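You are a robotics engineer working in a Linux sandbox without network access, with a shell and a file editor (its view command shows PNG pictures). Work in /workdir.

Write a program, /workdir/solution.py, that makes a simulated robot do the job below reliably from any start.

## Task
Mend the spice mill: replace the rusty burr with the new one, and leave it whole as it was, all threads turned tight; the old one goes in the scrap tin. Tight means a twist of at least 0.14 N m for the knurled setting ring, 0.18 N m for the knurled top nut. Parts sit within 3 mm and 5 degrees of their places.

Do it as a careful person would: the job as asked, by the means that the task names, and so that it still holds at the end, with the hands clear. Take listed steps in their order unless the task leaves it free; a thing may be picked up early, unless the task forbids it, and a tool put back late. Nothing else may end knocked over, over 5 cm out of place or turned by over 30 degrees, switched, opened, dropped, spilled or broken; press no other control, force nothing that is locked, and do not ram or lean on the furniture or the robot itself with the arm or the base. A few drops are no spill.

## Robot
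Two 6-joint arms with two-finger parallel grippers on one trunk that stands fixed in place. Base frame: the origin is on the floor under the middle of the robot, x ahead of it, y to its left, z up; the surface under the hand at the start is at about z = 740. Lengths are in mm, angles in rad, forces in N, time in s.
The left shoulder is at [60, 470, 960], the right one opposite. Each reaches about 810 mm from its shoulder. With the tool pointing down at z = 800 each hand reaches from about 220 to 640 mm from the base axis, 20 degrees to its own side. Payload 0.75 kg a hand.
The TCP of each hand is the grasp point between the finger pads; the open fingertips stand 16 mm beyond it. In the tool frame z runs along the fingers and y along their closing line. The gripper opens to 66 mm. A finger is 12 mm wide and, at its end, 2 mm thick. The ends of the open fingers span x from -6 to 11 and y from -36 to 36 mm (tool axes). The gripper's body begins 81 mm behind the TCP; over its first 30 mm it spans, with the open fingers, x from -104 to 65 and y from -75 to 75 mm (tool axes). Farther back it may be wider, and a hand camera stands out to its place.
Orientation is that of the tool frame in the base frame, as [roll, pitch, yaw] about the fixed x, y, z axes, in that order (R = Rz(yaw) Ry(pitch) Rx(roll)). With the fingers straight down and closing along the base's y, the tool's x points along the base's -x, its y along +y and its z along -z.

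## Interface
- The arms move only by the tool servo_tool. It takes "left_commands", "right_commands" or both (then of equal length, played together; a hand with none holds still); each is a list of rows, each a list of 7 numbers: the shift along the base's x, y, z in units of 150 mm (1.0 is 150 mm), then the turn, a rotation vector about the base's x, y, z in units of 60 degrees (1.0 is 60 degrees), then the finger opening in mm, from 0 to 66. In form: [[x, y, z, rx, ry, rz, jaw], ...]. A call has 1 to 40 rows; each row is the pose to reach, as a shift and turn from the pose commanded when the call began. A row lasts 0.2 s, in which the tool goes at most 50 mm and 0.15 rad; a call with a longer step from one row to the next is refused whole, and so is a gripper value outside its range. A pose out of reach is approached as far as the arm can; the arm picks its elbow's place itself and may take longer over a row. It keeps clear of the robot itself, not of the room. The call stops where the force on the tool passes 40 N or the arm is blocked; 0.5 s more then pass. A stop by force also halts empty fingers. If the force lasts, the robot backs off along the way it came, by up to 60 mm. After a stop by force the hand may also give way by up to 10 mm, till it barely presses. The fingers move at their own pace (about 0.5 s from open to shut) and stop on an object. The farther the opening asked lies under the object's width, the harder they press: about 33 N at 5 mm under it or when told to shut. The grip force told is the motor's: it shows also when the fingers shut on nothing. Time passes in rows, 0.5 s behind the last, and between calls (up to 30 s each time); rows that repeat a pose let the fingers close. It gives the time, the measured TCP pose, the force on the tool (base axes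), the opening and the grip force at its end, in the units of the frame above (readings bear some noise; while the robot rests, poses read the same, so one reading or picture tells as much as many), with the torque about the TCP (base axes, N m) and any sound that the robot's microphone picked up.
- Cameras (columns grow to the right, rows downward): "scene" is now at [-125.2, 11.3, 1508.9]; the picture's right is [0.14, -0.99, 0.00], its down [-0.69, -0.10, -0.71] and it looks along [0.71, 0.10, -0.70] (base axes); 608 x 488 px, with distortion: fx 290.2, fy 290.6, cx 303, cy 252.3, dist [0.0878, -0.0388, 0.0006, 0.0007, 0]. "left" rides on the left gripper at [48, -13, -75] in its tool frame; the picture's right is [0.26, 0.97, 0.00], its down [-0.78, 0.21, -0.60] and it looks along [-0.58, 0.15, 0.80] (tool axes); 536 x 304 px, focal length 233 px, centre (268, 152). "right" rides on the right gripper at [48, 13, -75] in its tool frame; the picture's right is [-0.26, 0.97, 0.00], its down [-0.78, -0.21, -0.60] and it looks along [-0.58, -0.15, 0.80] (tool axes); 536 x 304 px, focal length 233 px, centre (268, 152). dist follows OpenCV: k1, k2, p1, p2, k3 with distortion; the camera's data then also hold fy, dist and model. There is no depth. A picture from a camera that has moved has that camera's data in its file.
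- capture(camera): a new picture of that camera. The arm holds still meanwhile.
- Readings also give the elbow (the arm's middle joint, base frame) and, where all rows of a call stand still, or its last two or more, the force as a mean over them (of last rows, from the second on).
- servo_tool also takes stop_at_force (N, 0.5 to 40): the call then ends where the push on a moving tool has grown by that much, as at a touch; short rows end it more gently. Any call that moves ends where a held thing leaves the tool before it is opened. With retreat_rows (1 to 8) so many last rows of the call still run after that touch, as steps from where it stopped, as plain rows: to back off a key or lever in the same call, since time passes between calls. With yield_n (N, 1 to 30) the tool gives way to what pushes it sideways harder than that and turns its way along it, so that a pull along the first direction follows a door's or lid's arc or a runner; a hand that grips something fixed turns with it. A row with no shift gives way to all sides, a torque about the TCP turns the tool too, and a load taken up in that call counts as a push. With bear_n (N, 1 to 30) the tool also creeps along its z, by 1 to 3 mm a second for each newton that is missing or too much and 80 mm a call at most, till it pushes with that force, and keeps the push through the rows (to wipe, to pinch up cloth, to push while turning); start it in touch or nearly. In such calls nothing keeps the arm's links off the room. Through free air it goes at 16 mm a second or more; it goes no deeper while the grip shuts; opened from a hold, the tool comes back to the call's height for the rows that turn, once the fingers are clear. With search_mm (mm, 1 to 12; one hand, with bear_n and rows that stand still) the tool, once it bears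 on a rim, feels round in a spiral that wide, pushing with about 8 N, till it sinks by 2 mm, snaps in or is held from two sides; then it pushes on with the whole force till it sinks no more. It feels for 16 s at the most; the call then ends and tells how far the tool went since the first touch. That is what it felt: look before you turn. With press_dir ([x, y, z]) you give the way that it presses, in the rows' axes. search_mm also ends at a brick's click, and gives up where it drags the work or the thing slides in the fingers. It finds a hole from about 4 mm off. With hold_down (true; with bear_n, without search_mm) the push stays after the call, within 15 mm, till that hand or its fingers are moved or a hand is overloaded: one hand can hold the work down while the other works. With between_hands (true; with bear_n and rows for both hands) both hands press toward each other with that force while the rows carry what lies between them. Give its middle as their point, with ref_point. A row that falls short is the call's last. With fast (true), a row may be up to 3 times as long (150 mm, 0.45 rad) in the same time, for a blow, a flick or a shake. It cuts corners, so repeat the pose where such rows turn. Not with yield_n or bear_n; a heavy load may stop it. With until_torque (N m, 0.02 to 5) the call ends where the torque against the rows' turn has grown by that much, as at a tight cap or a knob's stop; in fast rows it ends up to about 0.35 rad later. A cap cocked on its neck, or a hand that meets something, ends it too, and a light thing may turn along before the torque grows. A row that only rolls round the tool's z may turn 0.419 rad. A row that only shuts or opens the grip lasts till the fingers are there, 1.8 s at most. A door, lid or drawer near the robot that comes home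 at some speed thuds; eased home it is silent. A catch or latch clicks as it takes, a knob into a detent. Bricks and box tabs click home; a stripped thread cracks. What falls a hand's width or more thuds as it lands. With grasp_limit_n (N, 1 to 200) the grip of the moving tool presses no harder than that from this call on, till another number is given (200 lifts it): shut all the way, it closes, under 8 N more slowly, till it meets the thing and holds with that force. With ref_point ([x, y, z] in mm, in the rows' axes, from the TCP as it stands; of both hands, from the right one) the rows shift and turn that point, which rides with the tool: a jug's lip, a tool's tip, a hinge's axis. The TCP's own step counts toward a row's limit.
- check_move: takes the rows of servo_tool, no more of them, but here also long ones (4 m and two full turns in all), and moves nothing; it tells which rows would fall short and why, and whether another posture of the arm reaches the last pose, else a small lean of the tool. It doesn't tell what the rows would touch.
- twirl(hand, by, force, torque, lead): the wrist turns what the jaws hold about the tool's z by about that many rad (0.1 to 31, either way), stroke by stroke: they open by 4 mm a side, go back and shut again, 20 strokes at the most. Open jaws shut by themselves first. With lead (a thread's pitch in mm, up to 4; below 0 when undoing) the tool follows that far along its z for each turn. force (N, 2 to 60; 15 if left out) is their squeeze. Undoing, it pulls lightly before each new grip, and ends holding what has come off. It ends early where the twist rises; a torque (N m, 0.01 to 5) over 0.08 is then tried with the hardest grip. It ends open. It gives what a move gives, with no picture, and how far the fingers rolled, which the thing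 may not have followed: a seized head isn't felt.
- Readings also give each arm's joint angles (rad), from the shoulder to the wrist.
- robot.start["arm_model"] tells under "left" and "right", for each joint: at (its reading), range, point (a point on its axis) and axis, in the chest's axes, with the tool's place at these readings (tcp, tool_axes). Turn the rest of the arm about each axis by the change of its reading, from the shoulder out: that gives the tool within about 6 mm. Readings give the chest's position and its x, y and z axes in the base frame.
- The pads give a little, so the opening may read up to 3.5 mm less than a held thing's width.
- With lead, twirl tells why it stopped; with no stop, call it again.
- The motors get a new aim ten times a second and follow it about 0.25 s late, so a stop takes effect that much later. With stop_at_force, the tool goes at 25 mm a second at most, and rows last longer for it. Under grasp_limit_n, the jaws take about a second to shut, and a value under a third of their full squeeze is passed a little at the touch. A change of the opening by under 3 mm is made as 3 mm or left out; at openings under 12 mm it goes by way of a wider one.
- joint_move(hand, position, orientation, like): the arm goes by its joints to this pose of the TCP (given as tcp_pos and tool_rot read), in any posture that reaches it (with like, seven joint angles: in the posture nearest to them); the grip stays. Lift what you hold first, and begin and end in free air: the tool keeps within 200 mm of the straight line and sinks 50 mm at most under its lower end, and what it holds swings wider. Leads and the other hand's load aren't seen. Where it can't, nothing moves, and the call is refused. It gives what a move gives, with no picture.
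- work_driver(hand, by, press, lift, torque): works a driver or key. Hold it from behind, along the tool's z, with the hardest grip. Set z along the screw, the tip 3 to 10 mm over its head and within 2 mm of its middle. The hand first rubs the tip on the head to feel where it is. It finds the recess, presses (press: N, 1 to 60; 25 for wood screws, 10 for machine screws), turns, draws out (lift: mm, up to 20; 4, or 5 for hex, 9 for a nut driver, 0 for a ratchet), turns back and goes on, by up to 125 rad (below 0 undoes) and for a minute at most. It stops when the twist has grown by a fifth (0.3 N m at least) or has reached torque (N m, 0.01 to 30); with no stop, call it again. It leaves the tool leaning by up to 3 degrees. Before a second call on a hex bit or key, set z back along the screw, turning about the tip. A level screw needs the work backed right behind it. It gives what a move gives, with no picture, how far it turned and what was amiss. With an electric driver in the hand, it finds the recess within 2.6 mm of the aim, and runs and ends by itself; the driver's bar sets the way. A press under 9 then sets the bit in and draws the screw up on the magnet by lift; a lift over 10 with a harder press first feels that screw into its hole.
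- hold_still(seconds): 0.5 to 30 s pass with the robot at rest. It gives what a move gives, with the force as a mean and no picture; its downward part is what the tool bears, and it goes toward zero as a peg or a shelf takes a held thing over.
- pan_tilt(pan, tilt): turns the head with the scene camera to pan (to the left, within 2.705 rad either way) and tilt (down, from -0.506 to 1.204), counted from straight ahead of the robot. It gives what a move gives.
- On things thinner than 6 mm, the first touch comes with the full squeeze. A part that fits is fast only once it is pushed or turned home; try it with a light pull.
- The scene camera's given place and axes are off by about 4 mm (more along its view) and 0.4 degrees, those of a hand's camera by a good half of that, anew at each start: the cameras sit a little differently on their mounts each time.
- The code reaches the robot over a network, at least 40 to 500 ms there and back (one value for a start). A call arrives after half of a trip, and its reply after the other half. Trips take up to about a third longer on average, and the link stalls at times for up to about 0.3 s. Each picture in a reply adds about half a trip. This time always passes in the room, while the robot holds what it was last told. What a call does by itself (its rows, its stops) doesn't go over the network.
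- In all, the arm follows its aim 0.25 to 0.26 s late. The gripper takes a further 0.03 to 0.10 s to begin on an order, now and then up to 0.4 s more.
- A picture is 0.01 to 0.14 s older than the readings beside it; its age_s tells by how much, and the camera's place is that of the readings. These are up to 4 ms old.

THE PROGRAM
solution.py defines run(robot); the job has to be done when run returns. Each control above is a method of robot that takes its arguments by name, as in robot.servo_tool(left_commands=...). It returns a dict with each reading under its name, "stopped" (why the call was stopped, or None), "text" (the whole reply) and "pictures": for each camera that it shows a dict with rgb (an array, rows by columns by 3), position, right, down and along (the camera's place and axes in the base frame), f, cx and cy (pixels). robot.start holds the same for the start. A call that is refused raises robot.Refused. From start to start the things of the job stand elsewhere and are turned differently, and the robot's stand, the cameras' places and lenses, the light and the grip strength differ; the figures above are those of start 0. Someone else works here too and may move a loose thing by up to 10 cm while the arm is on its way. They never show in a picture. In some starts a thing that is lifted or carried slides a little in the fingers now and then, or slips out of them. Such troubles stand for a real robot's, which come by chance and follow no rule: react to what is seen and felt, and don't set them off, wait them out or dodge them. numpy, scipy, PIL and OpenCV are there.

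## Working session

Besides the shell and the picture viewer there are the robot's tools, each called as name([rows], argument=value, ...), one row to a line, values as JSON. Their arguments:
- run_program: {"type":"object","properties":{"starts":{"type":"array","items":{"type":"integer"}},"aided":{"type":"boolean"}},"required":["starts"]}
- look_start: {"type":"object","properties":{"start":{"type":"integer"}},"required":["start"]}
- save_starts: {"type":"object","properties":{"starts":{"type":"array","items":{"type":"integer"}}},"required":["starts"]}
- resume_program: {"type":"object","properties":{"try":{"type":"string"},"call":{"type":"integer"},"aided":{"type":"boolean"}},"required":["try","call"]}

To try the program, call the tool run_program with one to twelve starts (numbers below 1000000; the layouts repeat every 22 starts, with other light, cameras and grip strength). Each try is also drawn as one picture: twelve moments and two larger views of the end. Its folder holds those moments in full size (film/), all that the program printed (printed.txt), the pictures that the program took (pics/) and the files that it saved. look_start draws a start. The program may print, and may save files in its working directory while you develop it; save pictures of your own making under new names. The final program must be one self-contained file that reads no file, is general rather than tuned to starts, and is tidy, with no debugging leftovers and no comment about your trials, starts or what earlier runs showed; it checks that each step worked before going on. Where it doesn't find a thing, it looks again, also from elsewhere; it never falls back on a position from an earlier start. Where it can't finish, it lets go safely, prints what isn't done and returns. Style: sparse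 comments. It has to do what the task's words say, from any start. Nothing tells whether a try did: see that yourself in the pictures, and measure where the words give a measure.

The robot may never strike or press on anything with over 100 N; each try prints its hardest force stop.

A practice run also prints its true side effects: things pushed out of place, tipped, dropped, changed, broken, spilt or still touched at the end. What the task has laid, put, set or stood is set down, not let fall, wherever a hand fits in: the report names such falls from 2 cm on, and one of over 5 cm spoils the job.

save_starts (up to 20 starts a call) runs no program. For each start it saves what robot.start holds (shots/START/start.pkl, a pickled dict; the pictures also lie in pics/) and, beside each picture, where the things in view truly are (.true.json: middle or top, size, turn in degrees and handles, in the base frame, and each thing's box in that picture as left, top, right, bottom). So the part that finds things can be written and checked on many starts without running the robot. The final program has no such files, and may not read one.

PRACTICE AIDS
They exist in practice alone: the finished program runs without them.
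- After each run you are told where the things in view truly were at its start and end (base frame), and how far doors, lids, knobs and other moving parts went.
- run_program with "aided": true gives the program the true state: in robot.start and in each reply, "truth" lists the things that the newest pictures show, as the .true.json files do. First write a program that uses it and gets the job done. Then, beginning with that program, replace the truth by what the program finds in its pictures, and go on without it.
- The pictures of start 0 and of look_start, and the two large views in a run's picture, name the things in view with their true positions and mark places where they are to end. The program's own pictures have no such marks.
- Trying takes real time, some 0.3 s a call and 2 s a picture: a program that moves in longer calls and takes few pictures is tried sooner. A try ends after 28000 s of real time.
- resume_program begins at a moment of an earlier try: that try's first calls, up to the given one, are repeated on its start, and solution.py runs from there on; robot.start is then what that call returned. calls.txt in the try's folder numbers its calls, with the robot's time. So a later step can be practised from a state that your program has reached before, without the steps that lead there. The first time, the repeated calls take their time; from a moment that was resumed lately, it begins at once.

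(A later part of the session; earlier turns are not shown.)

run_program(starts=[19,20,21,22,23,24,25,26,27,28,29,38], aided=true)

```text
start 19: the program ran to its end; ended at 1319 s after 742 calls; force stops 0; side effects: none; picture: runs/027_start19/film.png
truly, at the start (base frame, mm): spice mill body middle [485.0, 159.0, 826.0], turned -79.0 degrees; new burr middle [386.0, -108.0, 761.0], turned -91.0 degrees; mill hopper middle [485.0, 159.0, 850.0], turned -79.0 degrees; mill crank middle [477.0, 198.0, 907.0], turned -79.0 degrees; knurled setting ring middle [485.0, 159.0, 884.0], turned -79.0 degrees; knurled top nut middle [485.0, 159.0, 910.0], turned -79.0 degrees; rusty burr middle [485.0, 159.0, 827.0], turned -79.0 degrees; scrap tin top [629.0, -116.0, 744.0], turned -95.0 degrees; spare part tray middle [386.0, -108.0, 746.0], turned -91.0 degrees
truly, at the end (base frame, mm): spice mill body middle [479.0, 154.0, 826.0], turned -86.0 degrees; new burr middle [480.0, 154.0, 827.0], turned -66.0 degrees; mill hopper middle [480.0, 155.0, 850.0], turned -91.0 degrees; mill crank middle [478.0, 194.0, 907.0], turned -88.0 degrees; knurled setting ring middle [479.0, 154.0, 884.0], turned 70.0 degrees; knurled top nut middle [479.0, 154.0, 910.0], turned -168.0 degrees; rusty burr middle [632.0, -111.0, 761.0], turned -126.0 degrees; scrap tin top [629.0, -116.0, 744.0], turned -95.0 degrees; small yellow t-shirt middle [562.0, 491.0, 774.0], its own corners (two of the hem, then the upper outer ends) [[562.0, 422.0, 742.0], [562.0, 479.0, 741.0], [656.0, 520.0, 741.0], [480.0, 432.0, 745.0]], the middle of its top edge [567.0, 582.0, 741.0], 21% lying open; spare part tray middle [387.0, -107.0, 746.0], turned -91.0 degrees
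#341 591s PRINT Trying to fit the new burr: the new burr does not go down the spindle.
#500 879s PRINT Trying to fit the crank: the crank does not go down the spindle.
#533 940s PRINT Trying to fit the crank: the crank does not go down the spindle.
#560 975s PRINT Trying to fit the crank: the crank left the fingers.
#568 990s FOUND crank on table TRUE#568 [329.0, 68.0] foot 740.0 yaw -144.0 tilt 0
#588 1018s PRINT Trying to fit the crank: the crank left the fingers.
#596 1033s FOUND crank on table TRUE#596 [326.0, 69.0] foot 740.0 yaw -147.0 tilt 0
#742 1319s PRINT The mill is mended.

start 20: the program ran to its end; ended at 98 s after 54 calls; force stops 0; side effects: none; picture: runs/027_start20/film.png
truly, at the start (base frame, mm): spice mill body middle [460.0, 74.0, 826.0], turned -118.0 degrees; new burr middle [435.0, -139.0, 761.0], turned -92.0 degrees; mill hopper middle [461.0, 74.0, 850.0], turned -118.0 degrees; mill crank middle [480.0, 109.0, 907.0], turned -118.0 degrees; knurled setting ring middle [461.0, 74.0, 884.0], turned -118.0 degrees; knurled top nut middle [461.0, 74.0, 910.0], turned -118.0 degrees; rusty burr middle [461.0, 74.0, 827.0], turned -118.0 degrees; scrap tin top [658.0, -183.0, 744.0], turned -64.0 degrees; spare part tray middle [435.0, -139.0, 746.0], turned -92.0 degrees
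truly, at the end (base frame, mm): spice mill body middle [460.0, 74.0, 826.0], turned -118.0 degrees; new burr middle [435.0, -139.0, 761.0], turned -92.0 degrees; mill hopper middle [461.0, 74.0, 850.0], turned -118.0 degrees; mill crank middle [480.0, 109.0, 907.0], turned -118.0 degrees; knurled setting ring middle [461.0, 74.0, 884.0], turned -118.0 degrees; knurled top nut middle [461.0, 74.0, 910.0], turned -118.0 degrees; rusty burr middle [461.0, 74.0, 827.0], turned -118.0 degrees; scrap tin top [658.0, -183.0, 744.0], turned -64.0 degrees; small yellow t-shirt middle [612.0, 491.0, 774.0], its own corners (two of the hem, then the upper outer ends) [[612.0, 422.0, 742.0], [612.0, 479.0, 741.0], [706.0, 520.0, 741.0], [530.0, 432.0, 745.0]], the middle of its top edge [617.0, 582.0, 741.0], 21% lying open; spare part tray middle [435.0, -139.0, 746.0], turned -92.0 degrees
#24 55s PRINT Trying to find the new burr: the right arm does not reach [794. -30. 774.].
#30 64s PRINT Trying to find the new burr: the right arm does not reach [791. -35. 774.].
#37 73s PRINT Trying to find the new burr: the right arm does not reach [789. -37. 774.].
#43 81s PRINT Trying to find the new burr: the right arm does not reach [788. -38. 774.].
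#47 88s PRINT Trying to find the new burr: the robot refused a call (row 1 steps farther than a row can; nothing moved).
#53 98s PRINT Not done: find the new burr; measure the mill; take off the top nut; take off the crank; take off the setting ring;

start 21: the program ran to its end; ended at 1264 s after 715 calls; force stops 0; side effects: none; picture: runs/027_start21/film.png
truly, at the start (base frame, mm): spice mill body middle [461.0, 79.0, 826.0], turned -115.0 degrees; new burr middle [478.0, -159.0, 761.0], turned -57.0 degrees; mill hopper middle [462.0, 79.0, 850.0], turned -115.0 degrees; mill crank middle [479.0, 115.0, 907.0], turned -115.0 degrees; knurled setting ring middle [462.0, 79.0, 884.0], turned -115.0 degrees; knurled top nut middle [462.0, 79.0, 910.0], turned -115.0 degrees; rusty burr middle [462.0, 79.0, 827.0], turned -115.0 degrees; scrap tin top [654.0, -154.0, 744.0], turned -101.0 degrees; spare part tray middle [478.0, -159.0, 746.0], turned -57.0 degrees
truly, at the end (base frame, mm): spice mill body middle [466.0, 80.0, 826.0], turned -120.0 degrees; new burr middle [466.0, 80.0, 827.0], turned -26.0 degrees; mill hopper middle [466.0, 79.0, 850.0], turned -119.0 degrees; mill crank middle [485.0, 115.0, 907.0], turned -119.0 degrees; knurled setting ring middle [466.0, 80.0, 884.0], turned 164.0 degrees; knurled top nut middle [466.0, 80.0, 910.0], turned 148.0 degrees; rusty burr middle [658.0, -153.0, 761.0], turned -161.0 degrees; scrap tin top [654.0, -154.0, 744.0], turned -101.0 degrees; small yellow t-shirt middle [612.0, 491.0, 774.0], its own corners (two of the hem, then the upper outer ends) [[612.0, 422.0, 742.0], [612.0, 479.0, 741.0], [706.0, 520.0, 741.0], [530.0, 432.0, 745.0]], the middle of its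 top edge [617.0, 582.0, 741.0], 21% lying open; spare part tray middle [479.0, -158.0, 746.0], turned -57.0 degrees
#445 763s PRINT Trying to fit the setting ring: the setting ring left the fingers.
#468 795s PRINT Trying to fit the setting ring: the setting ring is not to be seen.
#475 805s FOUND setting ring on mill TRUE#475 [466.0, 80.0] foot 878.0 yaw 8.0 tilt 0
#715 1264s PRINT The mill is mended.

start 22: the program ran to its end; ended at 1164 s after 718 calls; force stops 0; side effects: none; picture: runs/027_start22/film.png
truly, at the start (base frame, mm): spice mill body middle [511.0, 243.0, 826.0], turned -152.0 degrees; new burr middle [437.0, -10.0, 761.0], turned -116.0 degrees; mill hopper middle [512.0, 243.0, 850.0], turned -152.0 degrees; mill crank middle [547.0, 261.0, 907.0], turned -152.0 degrees; knurled setting ring middle [512.0, 243.0, 884.0], turned -152.0 degrees; knurled top nut middle [512.0, 243.0, 910.0], turned -152.0 degrees; rusty burr middle [512.0, 243.0, 827.0], turned -152.0 degrees; scrap tin top [614.0, -81.0, 744.0], turned -111.0 degrees
truly, at the end (base frame, mm): spice mill body middle [511.0, 243.0, 826.0], turned -152.0 degrees; new burr middle [511.0, 242.0, 827.0], turned -72.0 degrees; mill hopper middle [512.0, 242.0, 850.0], turned -152.0 degrees; mill crank middle [547.0, 260.0, 907.0], turned -153.0 degrees; knurled setting ring middle [511.0, 242.0, 884.0], turned -2.0 degrees; knurled top nut middle [511.0, 242.0, 910.0], turned -81.0 degrees; rusty burr middle [613.0, -81.0, 761.0], turned 146.0 degrees; scrap tin top [614.0, -81.0, 744.0], turned -111.0 degrees; small yellow t-shirt middle [562.0, 591.0, 774.0], its own corners (two of the hem, then the upper outer ends) [[562.0, 522.0, 742.0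], [562.0, 579.0, 741.0], [656.0, 620.0, 741.0], [480.0, 532.0, 745.0]], the middle of its top edge [567.0, 682.0, 741.0], 21% lying open
#35 60s PRINT Trying to find the new burr: the fingertips did not touch where they should.
#318 511s PRINT Trying to put the rusty burr in the scrap tin: the fingers missed the rusty burr.
#349 557s PRINT Trying to put the rusty burr in the scrap tin: the fingers missed the rusty burr.
#383 606s PRINT Trying to put the rusty burr in the scrap tin: the fingers missed the rusty burr.
#415 652s PRINT Trying to put the rusty burr in the scrap tin: the fingers missed the rusty burr.
#718 1164s PRINT The mill is mended.

start 23: the program ran to its end; ended at 1203 s after 634 calls; force stops 0; side effects: none; picture: runs/027_start23/film.png
truly, at the start (base frame, mm): spice mill body middle [456.0, 97.0, 826.0], turned -78.0 degrees; new burr middle [387.0, -68.0, 761.0], turned -97.0 degrees; mill hopper middle [457.0, 97.0, 850.0], turned -78.0 degrees; mill crank middle [449.0, 136.0, 907.0], turned -78.0 degrees; knurled setting ring middle [457.0, 97.0, 884.0], turned -78.0 degrees; knurled top nut middle [457.0, 97.0, 910.0], turned -78.0 degrees; rusty burr middle [457.0, 97.0, 827.0], turned -78.0 degrees; scrap tin top [601.0, -96.0, 744.0], turned -104.0 degrees; spare part tray middle [387.0, -68.0, 746.0], turned -97.0 degrees
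truly, at the end (base frame, mm): spice mill body middle [456.0, 97.0, 826.0], turned -78.0 degrees; new burr middle [457.0, 97.0, 827.0], turned -79.0 degrees; mill hopper middle [457.0, 97.0, 850.0], turned -78.0 degrees; mill crank middle [448.0, 137.0, 904.0], turned -78.0 degrees; knurled setting ring middle [457.0, 97.0, 884.0], turned 72.0 degrees; knurled top nut middle [433.0, 303.0, 749.0], turned 23.0 degrees; rusty burr middle [604.0, -101.0, 761.0], turned -124.0 degrees; scrap tin top [601.0, -96.0, 744.0], turned -104.0 degrees; small yellow t-shirt middle [562.0, 541.0, 774.0], its own corners (two of the hem, then the upper outer ends) [[562.0, 472.0, 742.0], [562.0, 529.0, 741.0], [656.0, 570.0, 741.0], [480.0, 482.0, 745.0]], the middle of its top edge [567.0, 632.0, 741.0], 21% lying open
#314 596s PRINT Trying to fetch the new burr: the new burr left the fingers.
#322 606s FOUND new burr on table TRUE#322 [388.0, -67.0] foot 744.0 yaw -107.0 tilt 0
#476 880s PRINT Trying to fit the crank: the crank left the fingers.
#484 895s FOUND crank on table TRUE#484 [336.0, 270.0] foot 740.0 yaw -70.0 tilt 0
#525 971s PRINT Trying to fit the top nut: the top nut left the fingers.
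#531 980s FOUND top nut on table TRUE#531 [488.0, 265.0] foot 740.0 yaw 11.0 tilt 180
#548 1026s PRINT Trying to fit the top nut: the top nut does not go down the spindle.
#582 1100s PRINT Trying to fit the top nut: the top nut does not go down the spindle.
#591 1116s PRINT Trying to fit the top nut: the top nut left the fingers.
#599 1127s FOUND top nut on table TRUE#599 [393.0, 308.0] foot 740.0 yaw 22.0 tilt 180
#616 1173s PRINT Trying to fit the top nut: the top nut does not go down the spindle.
#634 1203s PRINT Not done: fit the top nut; set the crank straight.

start 24: the program ran to its end; ended at 930 s after 589 calls; force stops 0; side effects: none; picture: runs/027_start24/film.png
truly, at the start (base frame, mm): spice mill body middle [547.0, 230.0, 826.0], turned -64.0 degrees; new burr middle [397.0, -30.0, 761.0], turned -93.0 degrees; mill hopper middle [548.0, 230.0, 850.0], turned -64.0 degrees; mill crank middle [530.0, 266.0, 907.0], turned -64.0 degrees; knurled setting ring middle [548.0, 230.0, 884.0], turned -64.0 degrees; knurled top nut middle [548.0, 230.0, 910.0], turned -64.0 degrees; rusty burr middle [548.0, 230.0, 827.0], turned -64.0 degrees; scrap tin top [605.0, -85.0, 744.0], turned -90.0 degrees; spare part tray middle [397.0, -30.0, 746.0], turned -93.0 degrees
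truly, at the end (base frame, mm): spice mill body middle [548.0, 234.0, 826.0], turned -60.0 degrees; mill hopper middle [549.0, 235.0, 850.0], turned -89.0 degrees; mill crank middle [453.0, 370.0, 756.0], turned -33.0 degrees; knurled setting ring middle [548.0, 235.0, 884.0], turned 55.0 degrees; knurled top nut middle [337.0, 261.0, 749.0], turned 51.0 degrees; rusty burr middle [612.0, -81.0, 761.0], turned -111.0 degrees; scrap tin top [605.0, -85.0, 744.0], turned -90.0 degrees; small yellow t-shirt middle [562.0, 591.0, 774.0], its own corners (two of the hem, then the upper outer ends) [[562.0, 522.0, 742.0], [562.0, 579.0, 741.0], [656.0, 620.0, 741.0], [480.0, 532.0, 745.0]], the middle of its top edge [567.0, 682.0, 741.0], 21% lying open
#161 284s PRINT Trying to take off the crank: the crank left the fingers.
#169 298s FOUND crank on table TRUE#169 [453.0, 370.0] foot 740.0 yaw -33.0 tilt 0
#350 578s PRINT Trying to fit the new burr: the new burr does not go down the spindle.
#438 705s PRINT Trying to fit the setting ring: the setting ring left the fingers.
#447 715s FOUND setting ring on table TRUE#447 [422.0, 100.0] foot 740.0 yaw -113.0 tilt 0
#518 836s PRINT Trying to fit the crank: the fingers did not get round the crank.
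#534 858s PRINT Trying to fit the crank: the fingers did not get round the crank.
#550 879s PRINT Trying to fit the crank: the fingers did not get round the crank.
#566 899s PRINT Trying to fit the crank: the fingers did not get round the crank.
#583 922s PRINT Trying to fit the crank: the fingers did not get round the crank.
#589 930s PRINT Not done: fit the crank; fit the top nut; set the crank straight.

start 25: the program ran to its end; ended at 996 s after 573 calls; force stops 0; side effects: none; picture: runs/027_start25/film.png
truly, at the start (base frame, mm): spice mill body middle [456.0, 102.0, 826.0], turned -109.0 degrees; new burr middle [439.0, -86.0, 761.0], turned -94.0 degrees; mill hopper middle [457.0, 102.0, 850.0], turned -109.0 degrees; mill crank middle [470.0, 140.0, 907.0], turned -109.0 degrees; knurled setting ring middle [457.0, 102.0, 884.0], turned -109.0 degrees; knurled top nut middle [457.0, 102.0, 910.0], turned -109.0 degrees; rusty burr middle [457.0, 102.0, 827.0], turned -109.0 degrees; scrap tin top [685.0, -142.0, 744.0], turned -79.0 degrees; spare part tray middle [439.0, -86.0, 746.0], turned -94.0 degrees
truly, at the end (base frame, mm): spice mill body middle [450.0, 100.0, 826.0], turned -115.0 degrees; new burr middle [451.0, 100.0, 827.0], turned -72.0 degrees; mill hopper middle [451.0, 100.0, 850.0], turned -116.0 degrees; mill crank middle [465.0, 137.0, 907.0], turned -111.0 degrees; knurled setting ring middle [451.0, 100.0, 884.0], turned 49.0 degrees; knurled top nut middle [451.0, 100.0, 910.0], turned -166.0 degrees; rusty burr middle [687.0, -141.0, 761.0], turned -165.0 degrees; scrap tin top [685.0, -142.0, 744.0], turned -79.0 degrees; small yellow t-shirt middle [612.0, 491.0, 774.0], its own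 corners (two of the hem, then the upper outer ends) [[612.0, 422.0, 742.0], [612.0, 479.0, 741.0], [706.0, 520.0, 741.0], [530.0, 432.0, 745.0]], the middle of its top edge [617.0, 582.0, 741.0], 21% lying open
#573 996s PRINT The mill is mended.

start 26: the program ran to its end; ended at 1191 s after 583 calls; force stops 0; side effects: none; picture: runs/027_start26/film.png
truly, at the start (base frame, mm): spice mill body middle [499.0, 115.0, 826.0], turned -138.0 degrees; new burr middle [493.0, -155.0, 761.0], turned -62.0 degrees; mill hopper middle [500.0, 115.0, 850.0], turned -138.0 degrees; mill crank middle [529.0, 142.0, 907.0], turned -138.0 degrees; knurled setting ring middle [500.0, 115.0, 884.0], turned -138.0 degrees; knurled top nut middle [500.0, 115.0, 910.0], turned -138.0 degrees; rusty burr middle [500.0, 115.0, 827.0], turned -138.0 degrees; scrap tin top [705.0, -235.0, 744.0], turned -90.0 degrees; spare part tray middle [493.0, -155.0, 746.0], turned -62.0 degrees
truly, at the end (base frame, mm): spice mill body middle [499.0, 115.0, 826.0], turned -138.0 degrees; new burr middle [499.0, 114.0, 827.0], turned -32.0 degrees; mill hopper middle [499.0, 114.0, 850.0], turned -136.0 degrees; mill crank middle [528.0, 143.0, 907.0], turned -135.0 degrees; knurled setting ring middle [499.0, 114.0, 884.0], turned -27.0 degrees; knurled top nut middle [499.0, 114.0, 910.0], turned 126.0 degrees; rusty burr middle [703.0, -237.0, 761.0], turned 176.0 degrees; scrap tin top [705.0, -235.0, 744.0], turned -90.0 degrees; small yellow t-shirt middle [662.0, 441.0, 774.0], its own corners (two of the hem, then the upper outer ends) [[662.0, 372.0, 742.0], [662.0, 429.0, 741.0], [756.0, 470.0, 741.0], [580.0, 382.0, 745.0]], the middle of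 its top edge [667.0, 532.0, 741.0], 21% lying open; spare part tray middle [495.0, -154.0, 746.0], turned -62.0 degrees
#583 1191s PRINT The mill is mended.

start 27: the program ran to its end; ended at 1120 s after 617 calls; force stops 0; side effects: none; picture: runs/027_start27/film.png
truly, at the start (base frame, mm): spice mill body middle [412.0, 86.0, 826.0], turned -54.0 degrees; new burr middle [447.0, -111.0, 761.0], turned -107.0 degrees; mill hopper middle [413.0, 86.0, 850.0], turned -54.0 degrees; mill crank middle [389.0, 118.0, 907.0], turned -54.0 degrees; knurled setting ring middle [413.0, 86.0, 884.0], turned -54.0 degrees; knurled top nut middle [413.0, 86.0, 910.0], turned -54.0 degrees; rusty burr middle [413.0, 86.0, 827.0], turned -54.0 degrees; scrap tin top [608.0, -106.0, 744.0], turned -90.0 degrees; spare part tray middle [447.0, -111.0, 746.0], turned -107.0 degrees
truly, at the end (base frame, mm): spice mill body middle [412.0, 85.0, 826.0], turned -54.0 degrees; new burr middle [412.0, 86.0, 827.0], turned -70.0 degrees; mill hopper middle [412.0, 85.0, 850.0], turned -54.0 degrees; mill crank middle [390.0, 119.0, 907.0], turned -56.0 degrees; knurled setting ring middle [412.0, 86.0, 884.0], turned 98.0 degrees; knurled top nut middle [412.0, 86.0, 910.0], turned -134.0 degrees; rusty burr middle [612.0, -103.0, 761.0], turned -99.0 degrees; scrap tin top [608.0, -106.0, 744.0], turned -90.0 degrees; small yellow t-shirt middle [562.0, 541.0, 774.0], its own corners (two of the hem, then the upper outer ends) [[562.0, 472.0, 742.0], [562.0, 529.0, 741.0], [656.0, 570.0, 741.0], [480.0, 482.0, 745.0]], the middle of its top edge [567.0, 632.0, 741.0], 21% lying open; spare part tray middle [446.0, -112.0, 746.0], turned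 -108.0 degrees
#467 825s PRINT Trying to fit the crank: the crank does not go down the spindle.
#617 1120s PRINT The mill is mended.

start 28: the program ran to its end; ended at 1170 s after 560 calls; force stops 0; side effects: none; picture: runs/027_start28/film.png
truly, at the start (base frame, mm): spice mill body middle [501.0, 172.0, 826.0], turned -133.0 degrees; new burr middle [481.0, -91.0, 761.0], turned -63.0 degrees; mill hopper middle [501.0, 172.0, 850.0], turned -133.0 degrees; mill crank middle [528.0, 201.0, 907.0], turned -133.0 degrees; knurled setting ring middle [501.0, 172.0, 884.0], turned -133.0 degrees; knurled top nut middle [501.0, 172.0, 910.0], turned -133.0 degrees; rusty burr middle [501.0, 172.0, 827.0], turned -133.0 degrees; scrap tin top [655.0, -135.0, 744.0], turned -90.0 degrees; spare part tray middle [481.0, -91.0, 746.0], turned -63.0 degrees
truly, at the end (base frame, mm): spice mill body middle [500.0, 172.0, 826.0], turned -134.0 degrees; new burr middle [500.0, 171.0, 827.0], turned -31.0 degrees; mill hopper middle [500.0, 171.0, 850.0], turned -131.0 degrees; mill crank middle [525.0, 203.0, 907.0], turned -128.0 degrees; knurled setting ring middle [501.0, 171.0, 884.0], turned -1.0 degrees; knurled top nut middle [501.0, 171.0, 910.0], turned 75.0 degrees; rusty burr middle [660.0, -132.0, 761.0], turned -173.0 degrees; scrap tin top [655.0, -135.0, 744.0], turned -90.0 degrees; small yellow t-shirt middle [612.0, 541.0, 774.0], its own corners (two of the hem, then the upper outer ends) [[612.0, 472.0, 742.0], [612.0, 529.0, 741.0], [706.0, 570.0, 741.0], [530.0, 482.0, 745.0]], the middle of its top edge [617.0, 632.0, 741.0], 21% lying open
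#560 1170s PRINT The mill is mended.

start 29: the program ran to its end; ended at 871 s after 555 calls; force stops 5, the hardest at 41 N; side effects: none; picture: runs/027_start29/film.png
truly, at the start (base frame, mm): spice mill body middle [392.0, 25.0, 826.0], turned -93.0 degrees; new burr middle [421.0, -158.0, 761.0], turned -101.0 degrees; mill hopper middle [393.0, 25.0, 850.0], turned -93.0 degrees; mill crank middle [395.0, 65.0, 907.0], turned -93.0 degrees; knurled setting ring middle [393.0, 25.0, 884.0], turned -93.0 degrees; knurled top nut middle [393.0, 25.0, 910.0], turned -93.0 degrees; rusty burr middle [393.0, 25.0, 827.0], turned -93.0 degrees; scrap tin top [598.0, -180.0, 744.0], turned -112.0 degrees; spare part tray middle [421.0, -158.0, 746.0], turned -101.0 degrees
truly, at the end (base frame, mm): spice mill body middle [396.0, 23.0, 826.0], turned -89.0 degrees; new burr middle [397.0, 23.0, 827.0], turned -76.0 degrees; mill hopper middle [397.0, 22.0, 850.0], turned -72.0 degrees; mill crank middle [411.0, 61.0, 907.0], turned -111.0 degrees; knurled setting ring middle [397.0, 23.0, 884.0], turned 42.0 degrees; knurled top nut middle [355.0, 99.0, 749.0], turned 86.0 degrees; rusty burr middle [600.0, -177.0, 761.0], turned -129.0 degrees; scrap tin top [599.0, -180.0, 744.0], turned -112.0 degrees; small yellow t-shirt middle [562.0, 491.0, 774.0], its own corners (two of the hem, then the upper outer ends) [[562.0, 422.0, 742.0], [562.0, 479.0, 741.0], [656.0, 520.0, 741.0], [480.0, 432.0, 745.0]], the middle of its top edge [567.0, 582.0, 741.0], 21% lying open; spare part tray middle [421.0, -158.0, 746.0], turned -101.0 degrees
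#134 249s PRINT Trying to take off the top nut: the top nut left the fingers.
#148 268s FOUND top nut on table TRUE#148 [355.0, 99.0] foot 740.0 yaw 86.0 tilt 0
#488 784s PRINT Trying to fit the top nut: the left arm was stopped (stopped in row 3 (left hand): the force on the tool passed it
#501 802s PRINT Trying to fit the top nut: the left arm was stopped (stopped in row 3 (left hand): the force on the tool passed it
#518 823s PRINT Trying to fit the top nut: the left arm was stopped (stopped in row 3 (left hand): the force on the tool passed it
#535 844s PRINT Trying to fit the top nut: the left arm was stopped (stopped in row 3 (left hand): the force on the tool passed it
#549 862s PRINT Trying to fit the top nut: the left arm was stopped (stopped in row 3 (left hand): the force on the tool passed it
#555 871s PRINT Not done: fit the top nut; set the crank straight.

start 38: the program ran to its end; ended at 608 s after 308 calls; force stops 0; side effects: none; picture: runs/027_start38/film.png
truly, at the start (base frame, mm): spice mill body middle [404.0, 11.0, 826.0], turned -51.0 degrees; new burr middle [414.0, -150.0, 761.0], turned -92.0 degrees; mill hopper middle [404.0, 11.0, 850.0], turned -51.0 degrees; mill crank middle [379.0, 42.0, 907.0], turned -51.0 degrees; knurled setting ring middle [404.0, 11.0, 884.0], turned -51.0 degrees; knurled top nut middle [404.0, 11.0, 910.0], turned -51.0 degrees; rusty burr middle [404.0, 11.0, 827.0], turned -51.0 degrees; scrap tin top [602.0, -227.0, 744.0], turned -119.0 degrees; spare part tray middle [414.0, -150.0, 746.0], turned -92.0 degrees
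truly, at the end (base frame, mm): spice mill body middle [404.0, 10.0, 826.0], turned -51.0 degrees; new burr middle [414.0, -151.0, 761.0], turned -92.0 degrees; mill hopper middle [405.0, 11.0, 850.0], turned -153.0 degrees; mill crank middle [332.0, 284.0, 756.0], turned -33.0 degrees; knurled setting ring middle [511.0, 162.0, 746.0], turned -41.0 degrees; knurled top nut middle [440.0, 217.0, 749.0], turned 109.0 degrees; rusty burr middle [404.0, 10.0, 827.0], turned -51.0 degrees; scrap tin top [602.0, -227.0, 744.0], turned -119.0 degrees; small yellow t-shirt middle [562.0, 441.0, 774.0], its own corners (two of the hem, then the upper outer ends) [[562.0, 372.0, 742.0], [562.0, 429.0, 741.0], [656.0, 470.0, 741.0], [480.0, 382.0, 745.0]], the middle of its top edge [567.0, 532.0, 741.0], 21% lying open; spare part tray middle [414.0, -151.0, 746.0], turned -92.0 degrees; scrap tin middle [602.0, -227.0, 755.0], turned -119.0 degrees
#232 475s PRINT Trying to take off the hopper: the fingers did not get round the hopper.
#249 505s PRINT Trying to take off the hopper: the fingers did not get round the hopper.
#266 535s PRINT Trying to take off the hopper: the fingers did not get round the hopper.
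#283 565s PRINT Trying to take off the hopper: the fingers did not get round the hopper.
#301 596s PRINT Trying to take off the hopper: the fingers did not get round the hopper.
#308 608s PRINT Not done: take off the hopper; take off the rusty burr; put the rusty burr in the scrap tin; fetch the new burr; f
```

```bash
cd /workdir; ls; ls runs | tail -20; wc -l src/*.py; cat src/geometry.py src/arm.py
```

```text
__pycache__
arm.py
dev.py
errfit.py
lab.py
lab2.py
mkdata.py
mont.py
old
pics
plot.py
pmodels.py
runs
sfm.py
shapefit.py
shapes.py
shots
solution.py
src
start0
t1.py
t10.py
t2.py
t3.py
t4.py
t5.py
t6.py
t7.py
t8.py
t9.py
tmp
vis.py
022_start15
022_start16
022_start17
022_start18
023_start14
024_start14
025_start14
026_start14
027_start19
027_start20
027_start21
027_start22
027_start23
027_start24
027_start25
027_start26
027_start27
027_start28
027_start29
027_start38
   19 src/_m1.py
    9 src/_m2.py
   10 src/_m3.py
   24 src/_m4.py
   12 src/_r.py
    9 src/_smoke.py
    6 src/_t1.py
   25 src/_t2.py
   10 src/_t3.py
   58 src/_t4.py
   14 src/_t5.py
   19 src/_t6.py
   22 src/_t7.py
   14 src/_t8.py
   17 src/_t9.py
   11 src/_v.py
    8 src/_v2.py
  332 src/arm.py
  157 src/bench.py
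   19 src/build.py
   28 src/devkit.py
  133 src/devtail.py
   92 src/geometry.py
  373 src/job.py
   12 src/test_scene.py
   94 src/things.py
   21 src/vf.py
  235 src/vision.py
    7 src/vp.py
 1790 total
"""Mends the spice mill: the left arm strips and rebuilds it, the right arm brings and removes the burrs."""
from contextlib import suppress
from dataclasses import dataclass

import cv2
import numpy as np
from numpy.linalg import inv, norm
from scipy.linalg import block_diag

TABLE = 740


class Trouble(Exception):
    """A step did not work."""


def rot(v):
    return cv2.Rodrigues(np.asarray(v, float))[0]


def rotvec(R):
    s = np.array([R[2, 1] - R[1, 2], R[0, 2] - R[2, 0], R[1, 0] - R[0, 1]]) / 2
    angle = np.arctan2(norm(s), (np.trace(R) - 1) / 2)
    if angle > 3:
        return cv2.Rodrigues(R)[0].ravel()
    return s * (angle / norm(s) if angle > 1e-9 else 1)


def pose(p=(0, 0, 0), R=None):
    T = np.eye(4)
    T[:3, 3] = p
    if R is not None:
        T[:3, :3] = R
    return T


def framed(position, axes):
    u, _, v = np.linalg.svd(np.transpose(axes))
    return pose(position, u @ v)


def upright(x, y, z, yaw=0.0):
    return pose((x, y, z), rot((0, 0, yaw)))


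def moved(T, dx=0.0, dy=0.0, dz=0.0):
    return pose(T[:3, 3] + (dx, dy, dz), T[:3, :3])


def turned(T, v, about):
    return pose(about) @ pose(R=rot(v)) @ pose(-np.asarray(about)) @ T


def twist(v):
    return pose(v[:3], rot(v[3:]))


def untwist(T):
    return np.r_[T[:3, 3], rotvec(T[:3, :3])]


def gap(T, goal):
    return np.r_[goal[:3, 3] - T[:3, 3], rotvec(goal[:3, :3] @ T[:3, :3].T)]


def apart(A, B):
    return norm(A[:2, 3] - B[:2, 3])


def apply(T, X):
    return np.asarray(X) @ T[:3, :3].T + T[:3, 3]


def unit(v):
    return v / np.maximum(norm(v, axis=-1, keepdims=True), 1e-9)


def wrap(angle, period=2 * np.pi):
    return (angle + period / 2) % period - period / 2


def yaw_of(T):
    return np.arctan2(T[1, 0], T[0, 0])


def tilt_of(T):
    return np.arccos(np.clip(T[2, 2], -1, 1))


def jacobian(f, x, step=1e-4):
    base = f(x)
    return np.transpose([f(x + step * e) - base for e in np.eye(len(x))]) / step
from things import *

DOWN = np.diag([-1.0, 1, -1])
OPEN, FINGERTIP, TRANSIT = 66, 16, TABLE + 202
ROW_UNITS = np.r_[[150] * 3, [np.pi / 3] * 3]
JOINTS = [0, 1, 3, 4, 5, 6]
FINGER = np.array([(10.5, 0, 15.5), (10.5, 2, 15.5), (-2, 0, 16), (25, 60, -42), (23, 18, -33), (-30, 1, -80),
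                   (-30, 60, -80), (22, 1, -60)])

# How far each joint trails its aim: by weight, by sliding friction, and before it breaks loose.
SAG = np.array([0, -0.0225, -0.012, 0.003, 0.0045, 0])
DRAG = np.array([0.0035, 0.0135, 0.008, 0.001, 0.0015, 0.005])
STICK = np.array([0.009, 0.020, 0.014, 0.006, 0.007, 0.012])
TRIMS = [3], [4], [3, 4], [3, 4, 5], [0, 3, 4], [1, 3, 4], [2, 3, 4], [0, 1, 3, 4, 5], [0, 2, 3, 4, 5], list(range(6))

# Unknown errors of the readings: the arm's base, its joints' zeros, the camera's mount, the flex under load.
ERROR_SPREAD = np.r_[[4] * 3, [0.008] * 3, [0.04] * 6, [3] * 3, [0.005] * 3, [0.015] * 2]
ERROR_DRIFT = np.r_[[0.5] * 3, [0.001] * 3, [0.001] * 6, [0.03] * 3, [0.0001] * 3, [0.001] * 2]


class Link:
    """Passes calls to the robot and keeps the arms' readings up to date."""

    def __init__(self, robot):
        self.robot, self.last, self.arms = robot, robot.start, []

    def call(self, name, **arguments):
        try:
            reply = getattr(self.robot, name)(**arguments)
        except self.robot.Refused as refusal:
            raise Trouble(f'the robot refused a call ({refusal})') from refusal
        if 'left_tcp_pos' in reply:
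            self.last = reply
            for arm in self.arms:
                arm.update()
        return reply

    def capture(self, camera):
        return Picture(self.call('capture', camera=camera)['pictures'][camera])


class Arm:
    """One arm: its chain, the errors of its readings, and moves that allow for its soft joints."""

    def __init__(self, link, side):
        self.link, self.side = link, side
        model, chest = link.robot.start['arm_model'][side], np.array(link.last['chest position'])
        self.home, self.limits, self.axes = (np.array(model[key])[JOINTS] for key in ('at', 'range', 'axis'))
        self.points, self.end = np.array(model['point'])[JOINTS] + chest, framed(model['tcp'] + chest, model['tool_axes'])
        self.signs = np.r_[[1] * 5, -np.sign(self.axes[5] @ self.end[:3, 2])]  # a positive roll undoes a thread
        self.home, self.axes = self.home * self.signs, unit(self.axes) * self.signs[:, None]
        self.errors, self.doubt = 0 * ERROR_SPREAD, np.diag(ERROR_SPREAD ** 2)
        self.jaw, self.held, self.grip, self.lean = OPEN, None, None, 0.0
        self.update()
        self.aim = self.aim_for(self.q)
        self.mount = inv(self.read) @ Picture(link.robot.start['pictures'][side]).camera
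        link.arms.append(self)

    def reading(self, name):
        return np.array(self.link.last[f'{self.side}_{name}'])

    def update(self):
        roll, pitch, yaw = self.reading('tool_rot')
        self.read = pose(self.reading('tcp_pos'), rot((0, 0, yaw)) @ rot((0, pitch, 0)) @ rot((roll, 0, 0)))
        self.q = self.solve(self.read, self.reading('joint angles')[JOINTS] * self.signs, stay=3e3)

    def chain(self, q):
        """The nominal tool pose, and each joint's axis and a point on it."""
        T, axes, points = np.eye(4), [], []
        for axis, point, angle in zip(self.axes, self.points, q - self.home):
            axes.append(T[:3, :3] @ axis)
            points.append(apply(T, point))
            R = rot(axis * angle)
            T = T @ pose(point - R @ point, R)
        return T @ self.end, np.array(axes), np.array(points)

    def nominal(self, q):
        return self.chain(q)[0]

    def solve(self, goal, q, stay=0.01):
        scale, start = np.array([1, 1, 1, 200, 200, 200]), q
        for _ in range(30):
            T, axes, points = self.chain(q)
            J = np.c_[np.cross(axes, T[:3, 3] - points), axes] * scale
            step = np.linalg.solve(J @ J.T + (stay + 30) * np.eye(6), J @ (gap(T, goal) * scale) + stay * (start - q))
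            q = q + step * 0.3 / max(abs(step).max(), 0.3)
            q[2] = max(q[2], 0.06)
            if abs(step).max() < 1e-5:
                break
        return q

    def levers(self, q):
        """Level distances of the wrist from the shoulder and the elbow, in half metres."""
        T, _, points = self.chain(q)
        return norm((apply(T, (0, 0, -200)) - points[1:3])[:, :2], axis=1) / 500

    def offsets(self, q, errors):
        return errors[6:12] + np.r_[0, errors[18:] * (self.levers(q) - (1, 0.5)), 0, 0, 0]

    def forward(self, q, errors=None):
        errors = self.errors if errors is None else errors
        return twist(errors[:6]) @ self.nominal(q + self.offsets(q, errors))

    def inverse(self, goal, q):
        for _ in range(2):
            offsets = self.offsets(q, self.errors)
            q = self.solve(inv(twist(self.errors[:6])) @ goal, q + offsets) - offsets
        return q

    @property
    def tool(self):
        return self.forward(self.q)

    @property
    def lens(self):
        return self.mount @ twist(self.errors[12:18])

    def camera(self, q, errors):
        return self.forward(q, errors) @ self.mount @ twist(errors[12:18])

    def learn_height(self, tip, z):
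        """Takes in that the tool's point tip is now at this height."""
        J = jacobian(lambda errors: apply(self.forward(self.q, errors), tip), self.errors)[2]
        gain = self.doubt @ J / (J @ self.doubt @ J + 0.3 ** 2)
        self.errors = self.errors + gain * (z - apply(self.tool, tip)[2])
        self.doubt = self.doubt - np.outer(gain, J @ self.doubt)

    def bearing(self, point):
        return np.arctan2(point[1] - self.points[0, 1], point[0] - self.points[0, 0])

    def stance(self, point, lean=0.0, roll=0.0, tip=(0, 0, 0)):
        """Joint angles that put the tool's point tip there, leaning outward as nearly as asked as the arm allows."""
        bearing = self.bearing(point)
        for _ in range(20):
            R = rot((0, 0, bearing)) @ rot((0, -lean, 0)) @ rot((0, 0, roll)) @ DOWN
            goal = pose(point - R @ tip, R)
            q = self.inverse(goal, np.array([bearing * self.axes[0, 2], 0.4, 1.3, 0, 1.4, roll]))
            spare = np.minimum(q - self.limits[:, 0], self.limits[:, 1] - q)
            if norm(gap(self.forward(q), goal)[:3]) > 0.5 or spare.min() < 0.04 or q[2] < 0.25:
                lean += 0.05
            elif q[4] < 0.35:  # a nearly straight wrist makes its other two joints swing
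                lean -= 0.05
            else:
                return q
        raise Trouble(f'the {self.side} arm does not reach {np.round(point)}')

    def lean_of(self, q):
        return np.arccos(np.clip(-self.forward(q)[2, 2], -1, 1))

    def raised(self, q, dz):
        return self.inverse(moved(self.forward(q), dz=dz), q)

    def look(self):
        pic = self.link.capture(self.side)
        pic.q = self.solve(pic.camera @ inv(self.mount), self.q, stay=3e3)
        pic.camera = self.camera(pic.q, self.errors)
        finger = FINGER + (0, self.reading('opening') / 2 + 0.8 * bool(self.held), 0)
        for side in (1, -1):
            corners = np.maximum(apply(inv(self.lens), finger * (1, side, 1)), (-np.inf, -np.inf, 5))
            cv2.fillConvexPoly(pic.hidden, cv2.convexHull(np.int32(np.round(pic.project(corners)))), 1)
        pic.hidden = cv2.dilate(pic.hidden, np.ones((7, 7), np.uint8))
        return pic

    def load(self, q):
        return np.array([1, 0.15 + 0.85 * self.levers(q)[0], 1, 1, 1, 1])

    def aim_for(self, q, way=0):
        return q + (SAG + way * DRAG) * self.load(q)

    def anchor(self):
        """A joint move on the spot, after which the commanded pose is known exactly."""
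        aim = self.aim_for(self.q)
        T = self.nominal(aim)
        angles = np.array([np.arctan2(T[2, 1], T[2, 2]), -np.arcsin(T[2, 0]), yaw_of(T)])
        self.link.call('joint_move', hand=self.side, position=T[:3, 3].tolist(), orientation=angles.tolist(),
                       like=self.reading('joint angles').tolist())
        self.aim = aim

    def send(self, aims, jaw=None, **options):
        """Sends joint aims as rows and then sets the fingers; tells whether none of the options' stops came."""
        steps = []
        for last, aim in zip([self.aim] + aims, aims):
            way = gap(self.nominal(last), self.nominal(aim))
            parts = int(max(norm(way[:3]) / 44, norm(way[3:]) / (0.14 if np.any(aim[:5] != last[:5]) else 0.39))) + 1
            steps += [(step, self.jaw) for step in np.linspace(last, aim, parts + 1)[1:]]
        if jaw not in (None, self.jaw):
            steps.append((aims[-1], jaw))
        while steps:
            now, steps, origin = steps[:40], steps[40:], self.nominal(self.aim)
            rows = [(gap(origin, self.nominal(aim)) / ROW_UNITS).tolist() + [float(width)] for aim, width in now]
            self.reply = reply = self.link.call('servo_tool', **{f'{self.side}_commands': rows}, **options)
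            (self.aim, self.jaw), stop = now[-1], reply['stopped']
            if stop or 'bear_n' in options or 'out of reach' in reply['text']:
                self.anchor()
            if self.has_dropped():
                raise Trouble(f'the {self.held.name} left the fingers')
            if stop and not options:
                raise Trouble(f'the {self.side} arm was stopped ({stop})')
            if stop:
                return False
        return True

    def has_dropped(self):
        return self.held and self.reading('opening') < self.held.width - 7

    def relax(self, jaw=None):
        """Takes the strain off the joints, then sets the fingers."""
        self.send([self.aim_for(self.q)], jaw)

    def let_go(self, jaw):
        self.held = None
        self.relax(jaw)

    def roll(self, angle, step=0.38, **options):
        angles = np.linspace(self.aim[5], angle, int(abs(angle - self.aim[5]) / step) + 2)[1:]
        return self.send([np.r_[self.aim[:5], angle] for angle in angles], **options)

    def go(self, goal, speed=160, jaw=None):
        """Moves in a straight line, each joint aimed beyond by its sag and its friction."""
        ends = np.array([self.q, goal])
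        start, end = (self.forward(np.r_[q[:5], 0]) for q in ends)
        way, spin = gap(start, end), goal[5] - self.q[5]
        count = int(max(norm(way[:3]) / (speed * 0.2), (norm(way[3:]) + abs(spin)) / 0.13)) + 1
        path, aims, plain = [self.q], [], np.r_[self.q[:5], 0]
        for share in np.linspace(0, 1, count + 1)[1:]:
            plain = self.inverse(pose(start[:3, 3] + way[:3] * share, rot(way[3:] * share) @ start[:3, :3]), plain)
            path.append(plain + np.r_[[0] * 5, ends[0, 5] + spin * share])
            aims.append(self.aim_for(path[-1], np.clip((path[-1] - path[-2]) / 0.002, -1, 1)))
        self.send(aims + aims[-1:], jaw)

    def meets(self, goal, speed=25):
        """Goes down to the goal; tells whether something holds the tool back."""
        self.go(goal, speed)
        lag = self.tool[2, 3] - self.forward(goal)[2, 3]
        return lag > 0.5 and lag + self.reading('ft_force')[2] > 9

    def lower(self, goal, depth):
        """Goes to the goal and on down in small steps, till something bears the tool."""
        return any(self.meets(self.raised(goal, -dz)) for dz in np.arange(0, depth, 3.5))

    def overhead(self, q, level):
        """The stance above q in which the fingers and their load stay above the level."""
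        x, y, z = self.forward(q)[:3, 3]
        level += self.held.grip if self.held else FINGERTIP
        return q if z > level - 4 else self.stance((x, y, level), self.lean_of(q) - 0.02, np.clip(q[5], -2.9, 2.9))

    def rise(self, level=TRANSIT):
        above = self.overhead(self.q, level)
        if above is not self.q:
            self.go(above)

    def travel(self, goal, level=TRANSIT, jaw=None):
        """Goes up to the level, across, and down to the goal."""
        self.rise(level)
        above = self.overhead(goal, level)
        if abs(above[5] - self.q[5]) > 1.5 and not self.held:
            self.roll(above[5])
        self.go(above, 200, jaw)
        if above is not goal:
            self.go(goal, 120)

    def settle(self, goal, tip=(0, 0, 0), across=1.0, along=1.5):
        """Brings the tool's point tip to its place, moving as few of the sticky big joints as will do."""
        target, scale = self.forward(goal) @ pose(tip), 1 / np.array([across, across, along, 0.015, 0.015, 0.025])

        def miss(q):
            return gap(self.forward(q) @ pose(tip), target) * scale

        extra = np.zeros(6)
        for patience in 1, 1, 1.2, 1.5, 2, 2.5:
            left = miss(self.q)
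            if abs(left).max() < patience:
                break
            J = -jacobian(miss, self.q)
            for joints in TRIMS:
                step = np.zeros(6)
                step[joints] = np.linalg.lstsq(J[:, joints], left, rcond=None)[0]
                if abs(left - J @ step).max() < 0.8:
                    break
            wanted, sense = goal if len(joints) == 6 else self.q + step, np.sign(step)
            aim = self.aim_for(wanted, sense) + extra
            kick = sense * np.maximum((STICK - DRAG) * self.load(self.q) - abs(step), 0)
            self.send([aim + kick, aim, aim])
            extra += abs(sense) * 0.35 * np.clip(wanted - self.q, -0.008, 0.008)


class Survey:
    """Sights of one thing at rest, from which its place and the errors of the arm's readings are fitted together."""

    def __init__(self, arm, place, spread):
        self.arm, self.origin, self.sights, self.misfit = arm, place, [], 0
        self.x = self.prior = np.r_[arm.errors, np.zeros(6)]
        self.doubt = block_diag(arm.doubt + np.diag(ERROR_DRIFT ** 2), np.diag(np.square(spread)))
        self.root = np.linalg.cholesky(inv(self.doubt)).T

    @property
    def place(self):
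        return self.origin @ twist(self.x[-6:])

    def seen(self, q, x):
        return inv(self.arm.camera(q, x[:-6])) @ self.origin @ twist(x[-6:])

    def expect(self, q):
        """The thing's pose in the camera's frame, and the covariance of its twist."""
        T = self.seen(q, self.x)
        J = jacobian(lambda x: untwist(inv(T) @ self.seen(q, x)), self.x)
        return T, J @ self.doubt @ J.T + self.wobble(T)

    @staticmethod
    def wobble(T):
        shift = block_diag(T[:3, :3].T, T[:3, :3].T)
        shift[:3, 3:] = -T[:3, :3].T @ np.cross(np.eye(3), T[:3, 3])
        return shift @ np.diag(np.r_[[0.5] * 3, [0.0025] * 3] ** 2) @ shift.T + np.diag([0] * 5 + [0.02 ** 2])

    def add(self, q, fit):
        """Takes the sight in, unless it contradicts what is known."""
        weight = np.linalg.cholesky(inv(inv(fit.info + 1e-4 * np.eye(6)) + self.wobble(fit.pose))).T
        sights, x = self.sights + [(q, inv(fit.pose), weight)], self.x

        def misses(x):
            out = [weight @ untwist(back @ self.seen(q, x)) for q, back, weight in sights]
            return np.concatenate(out + [self.root @ (x - self.prior)])

        for _ in range(3):
            J = jacobian(misses, x)
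            x = x - np.linalg.solve(J.T @ J, J.T @ misses(x))
        misfit = np.sum(misses(x) ** 2)
        if misfit > self.misfit + 100:
            return False
        self.sights, self.x, self.doubt, self.misfit = sights, x, inv(J.T @ J), misfit
        self.arm.errors, self.arm.doubt = x[:-6], self.doubt[:-6, :-6]
        return True
```

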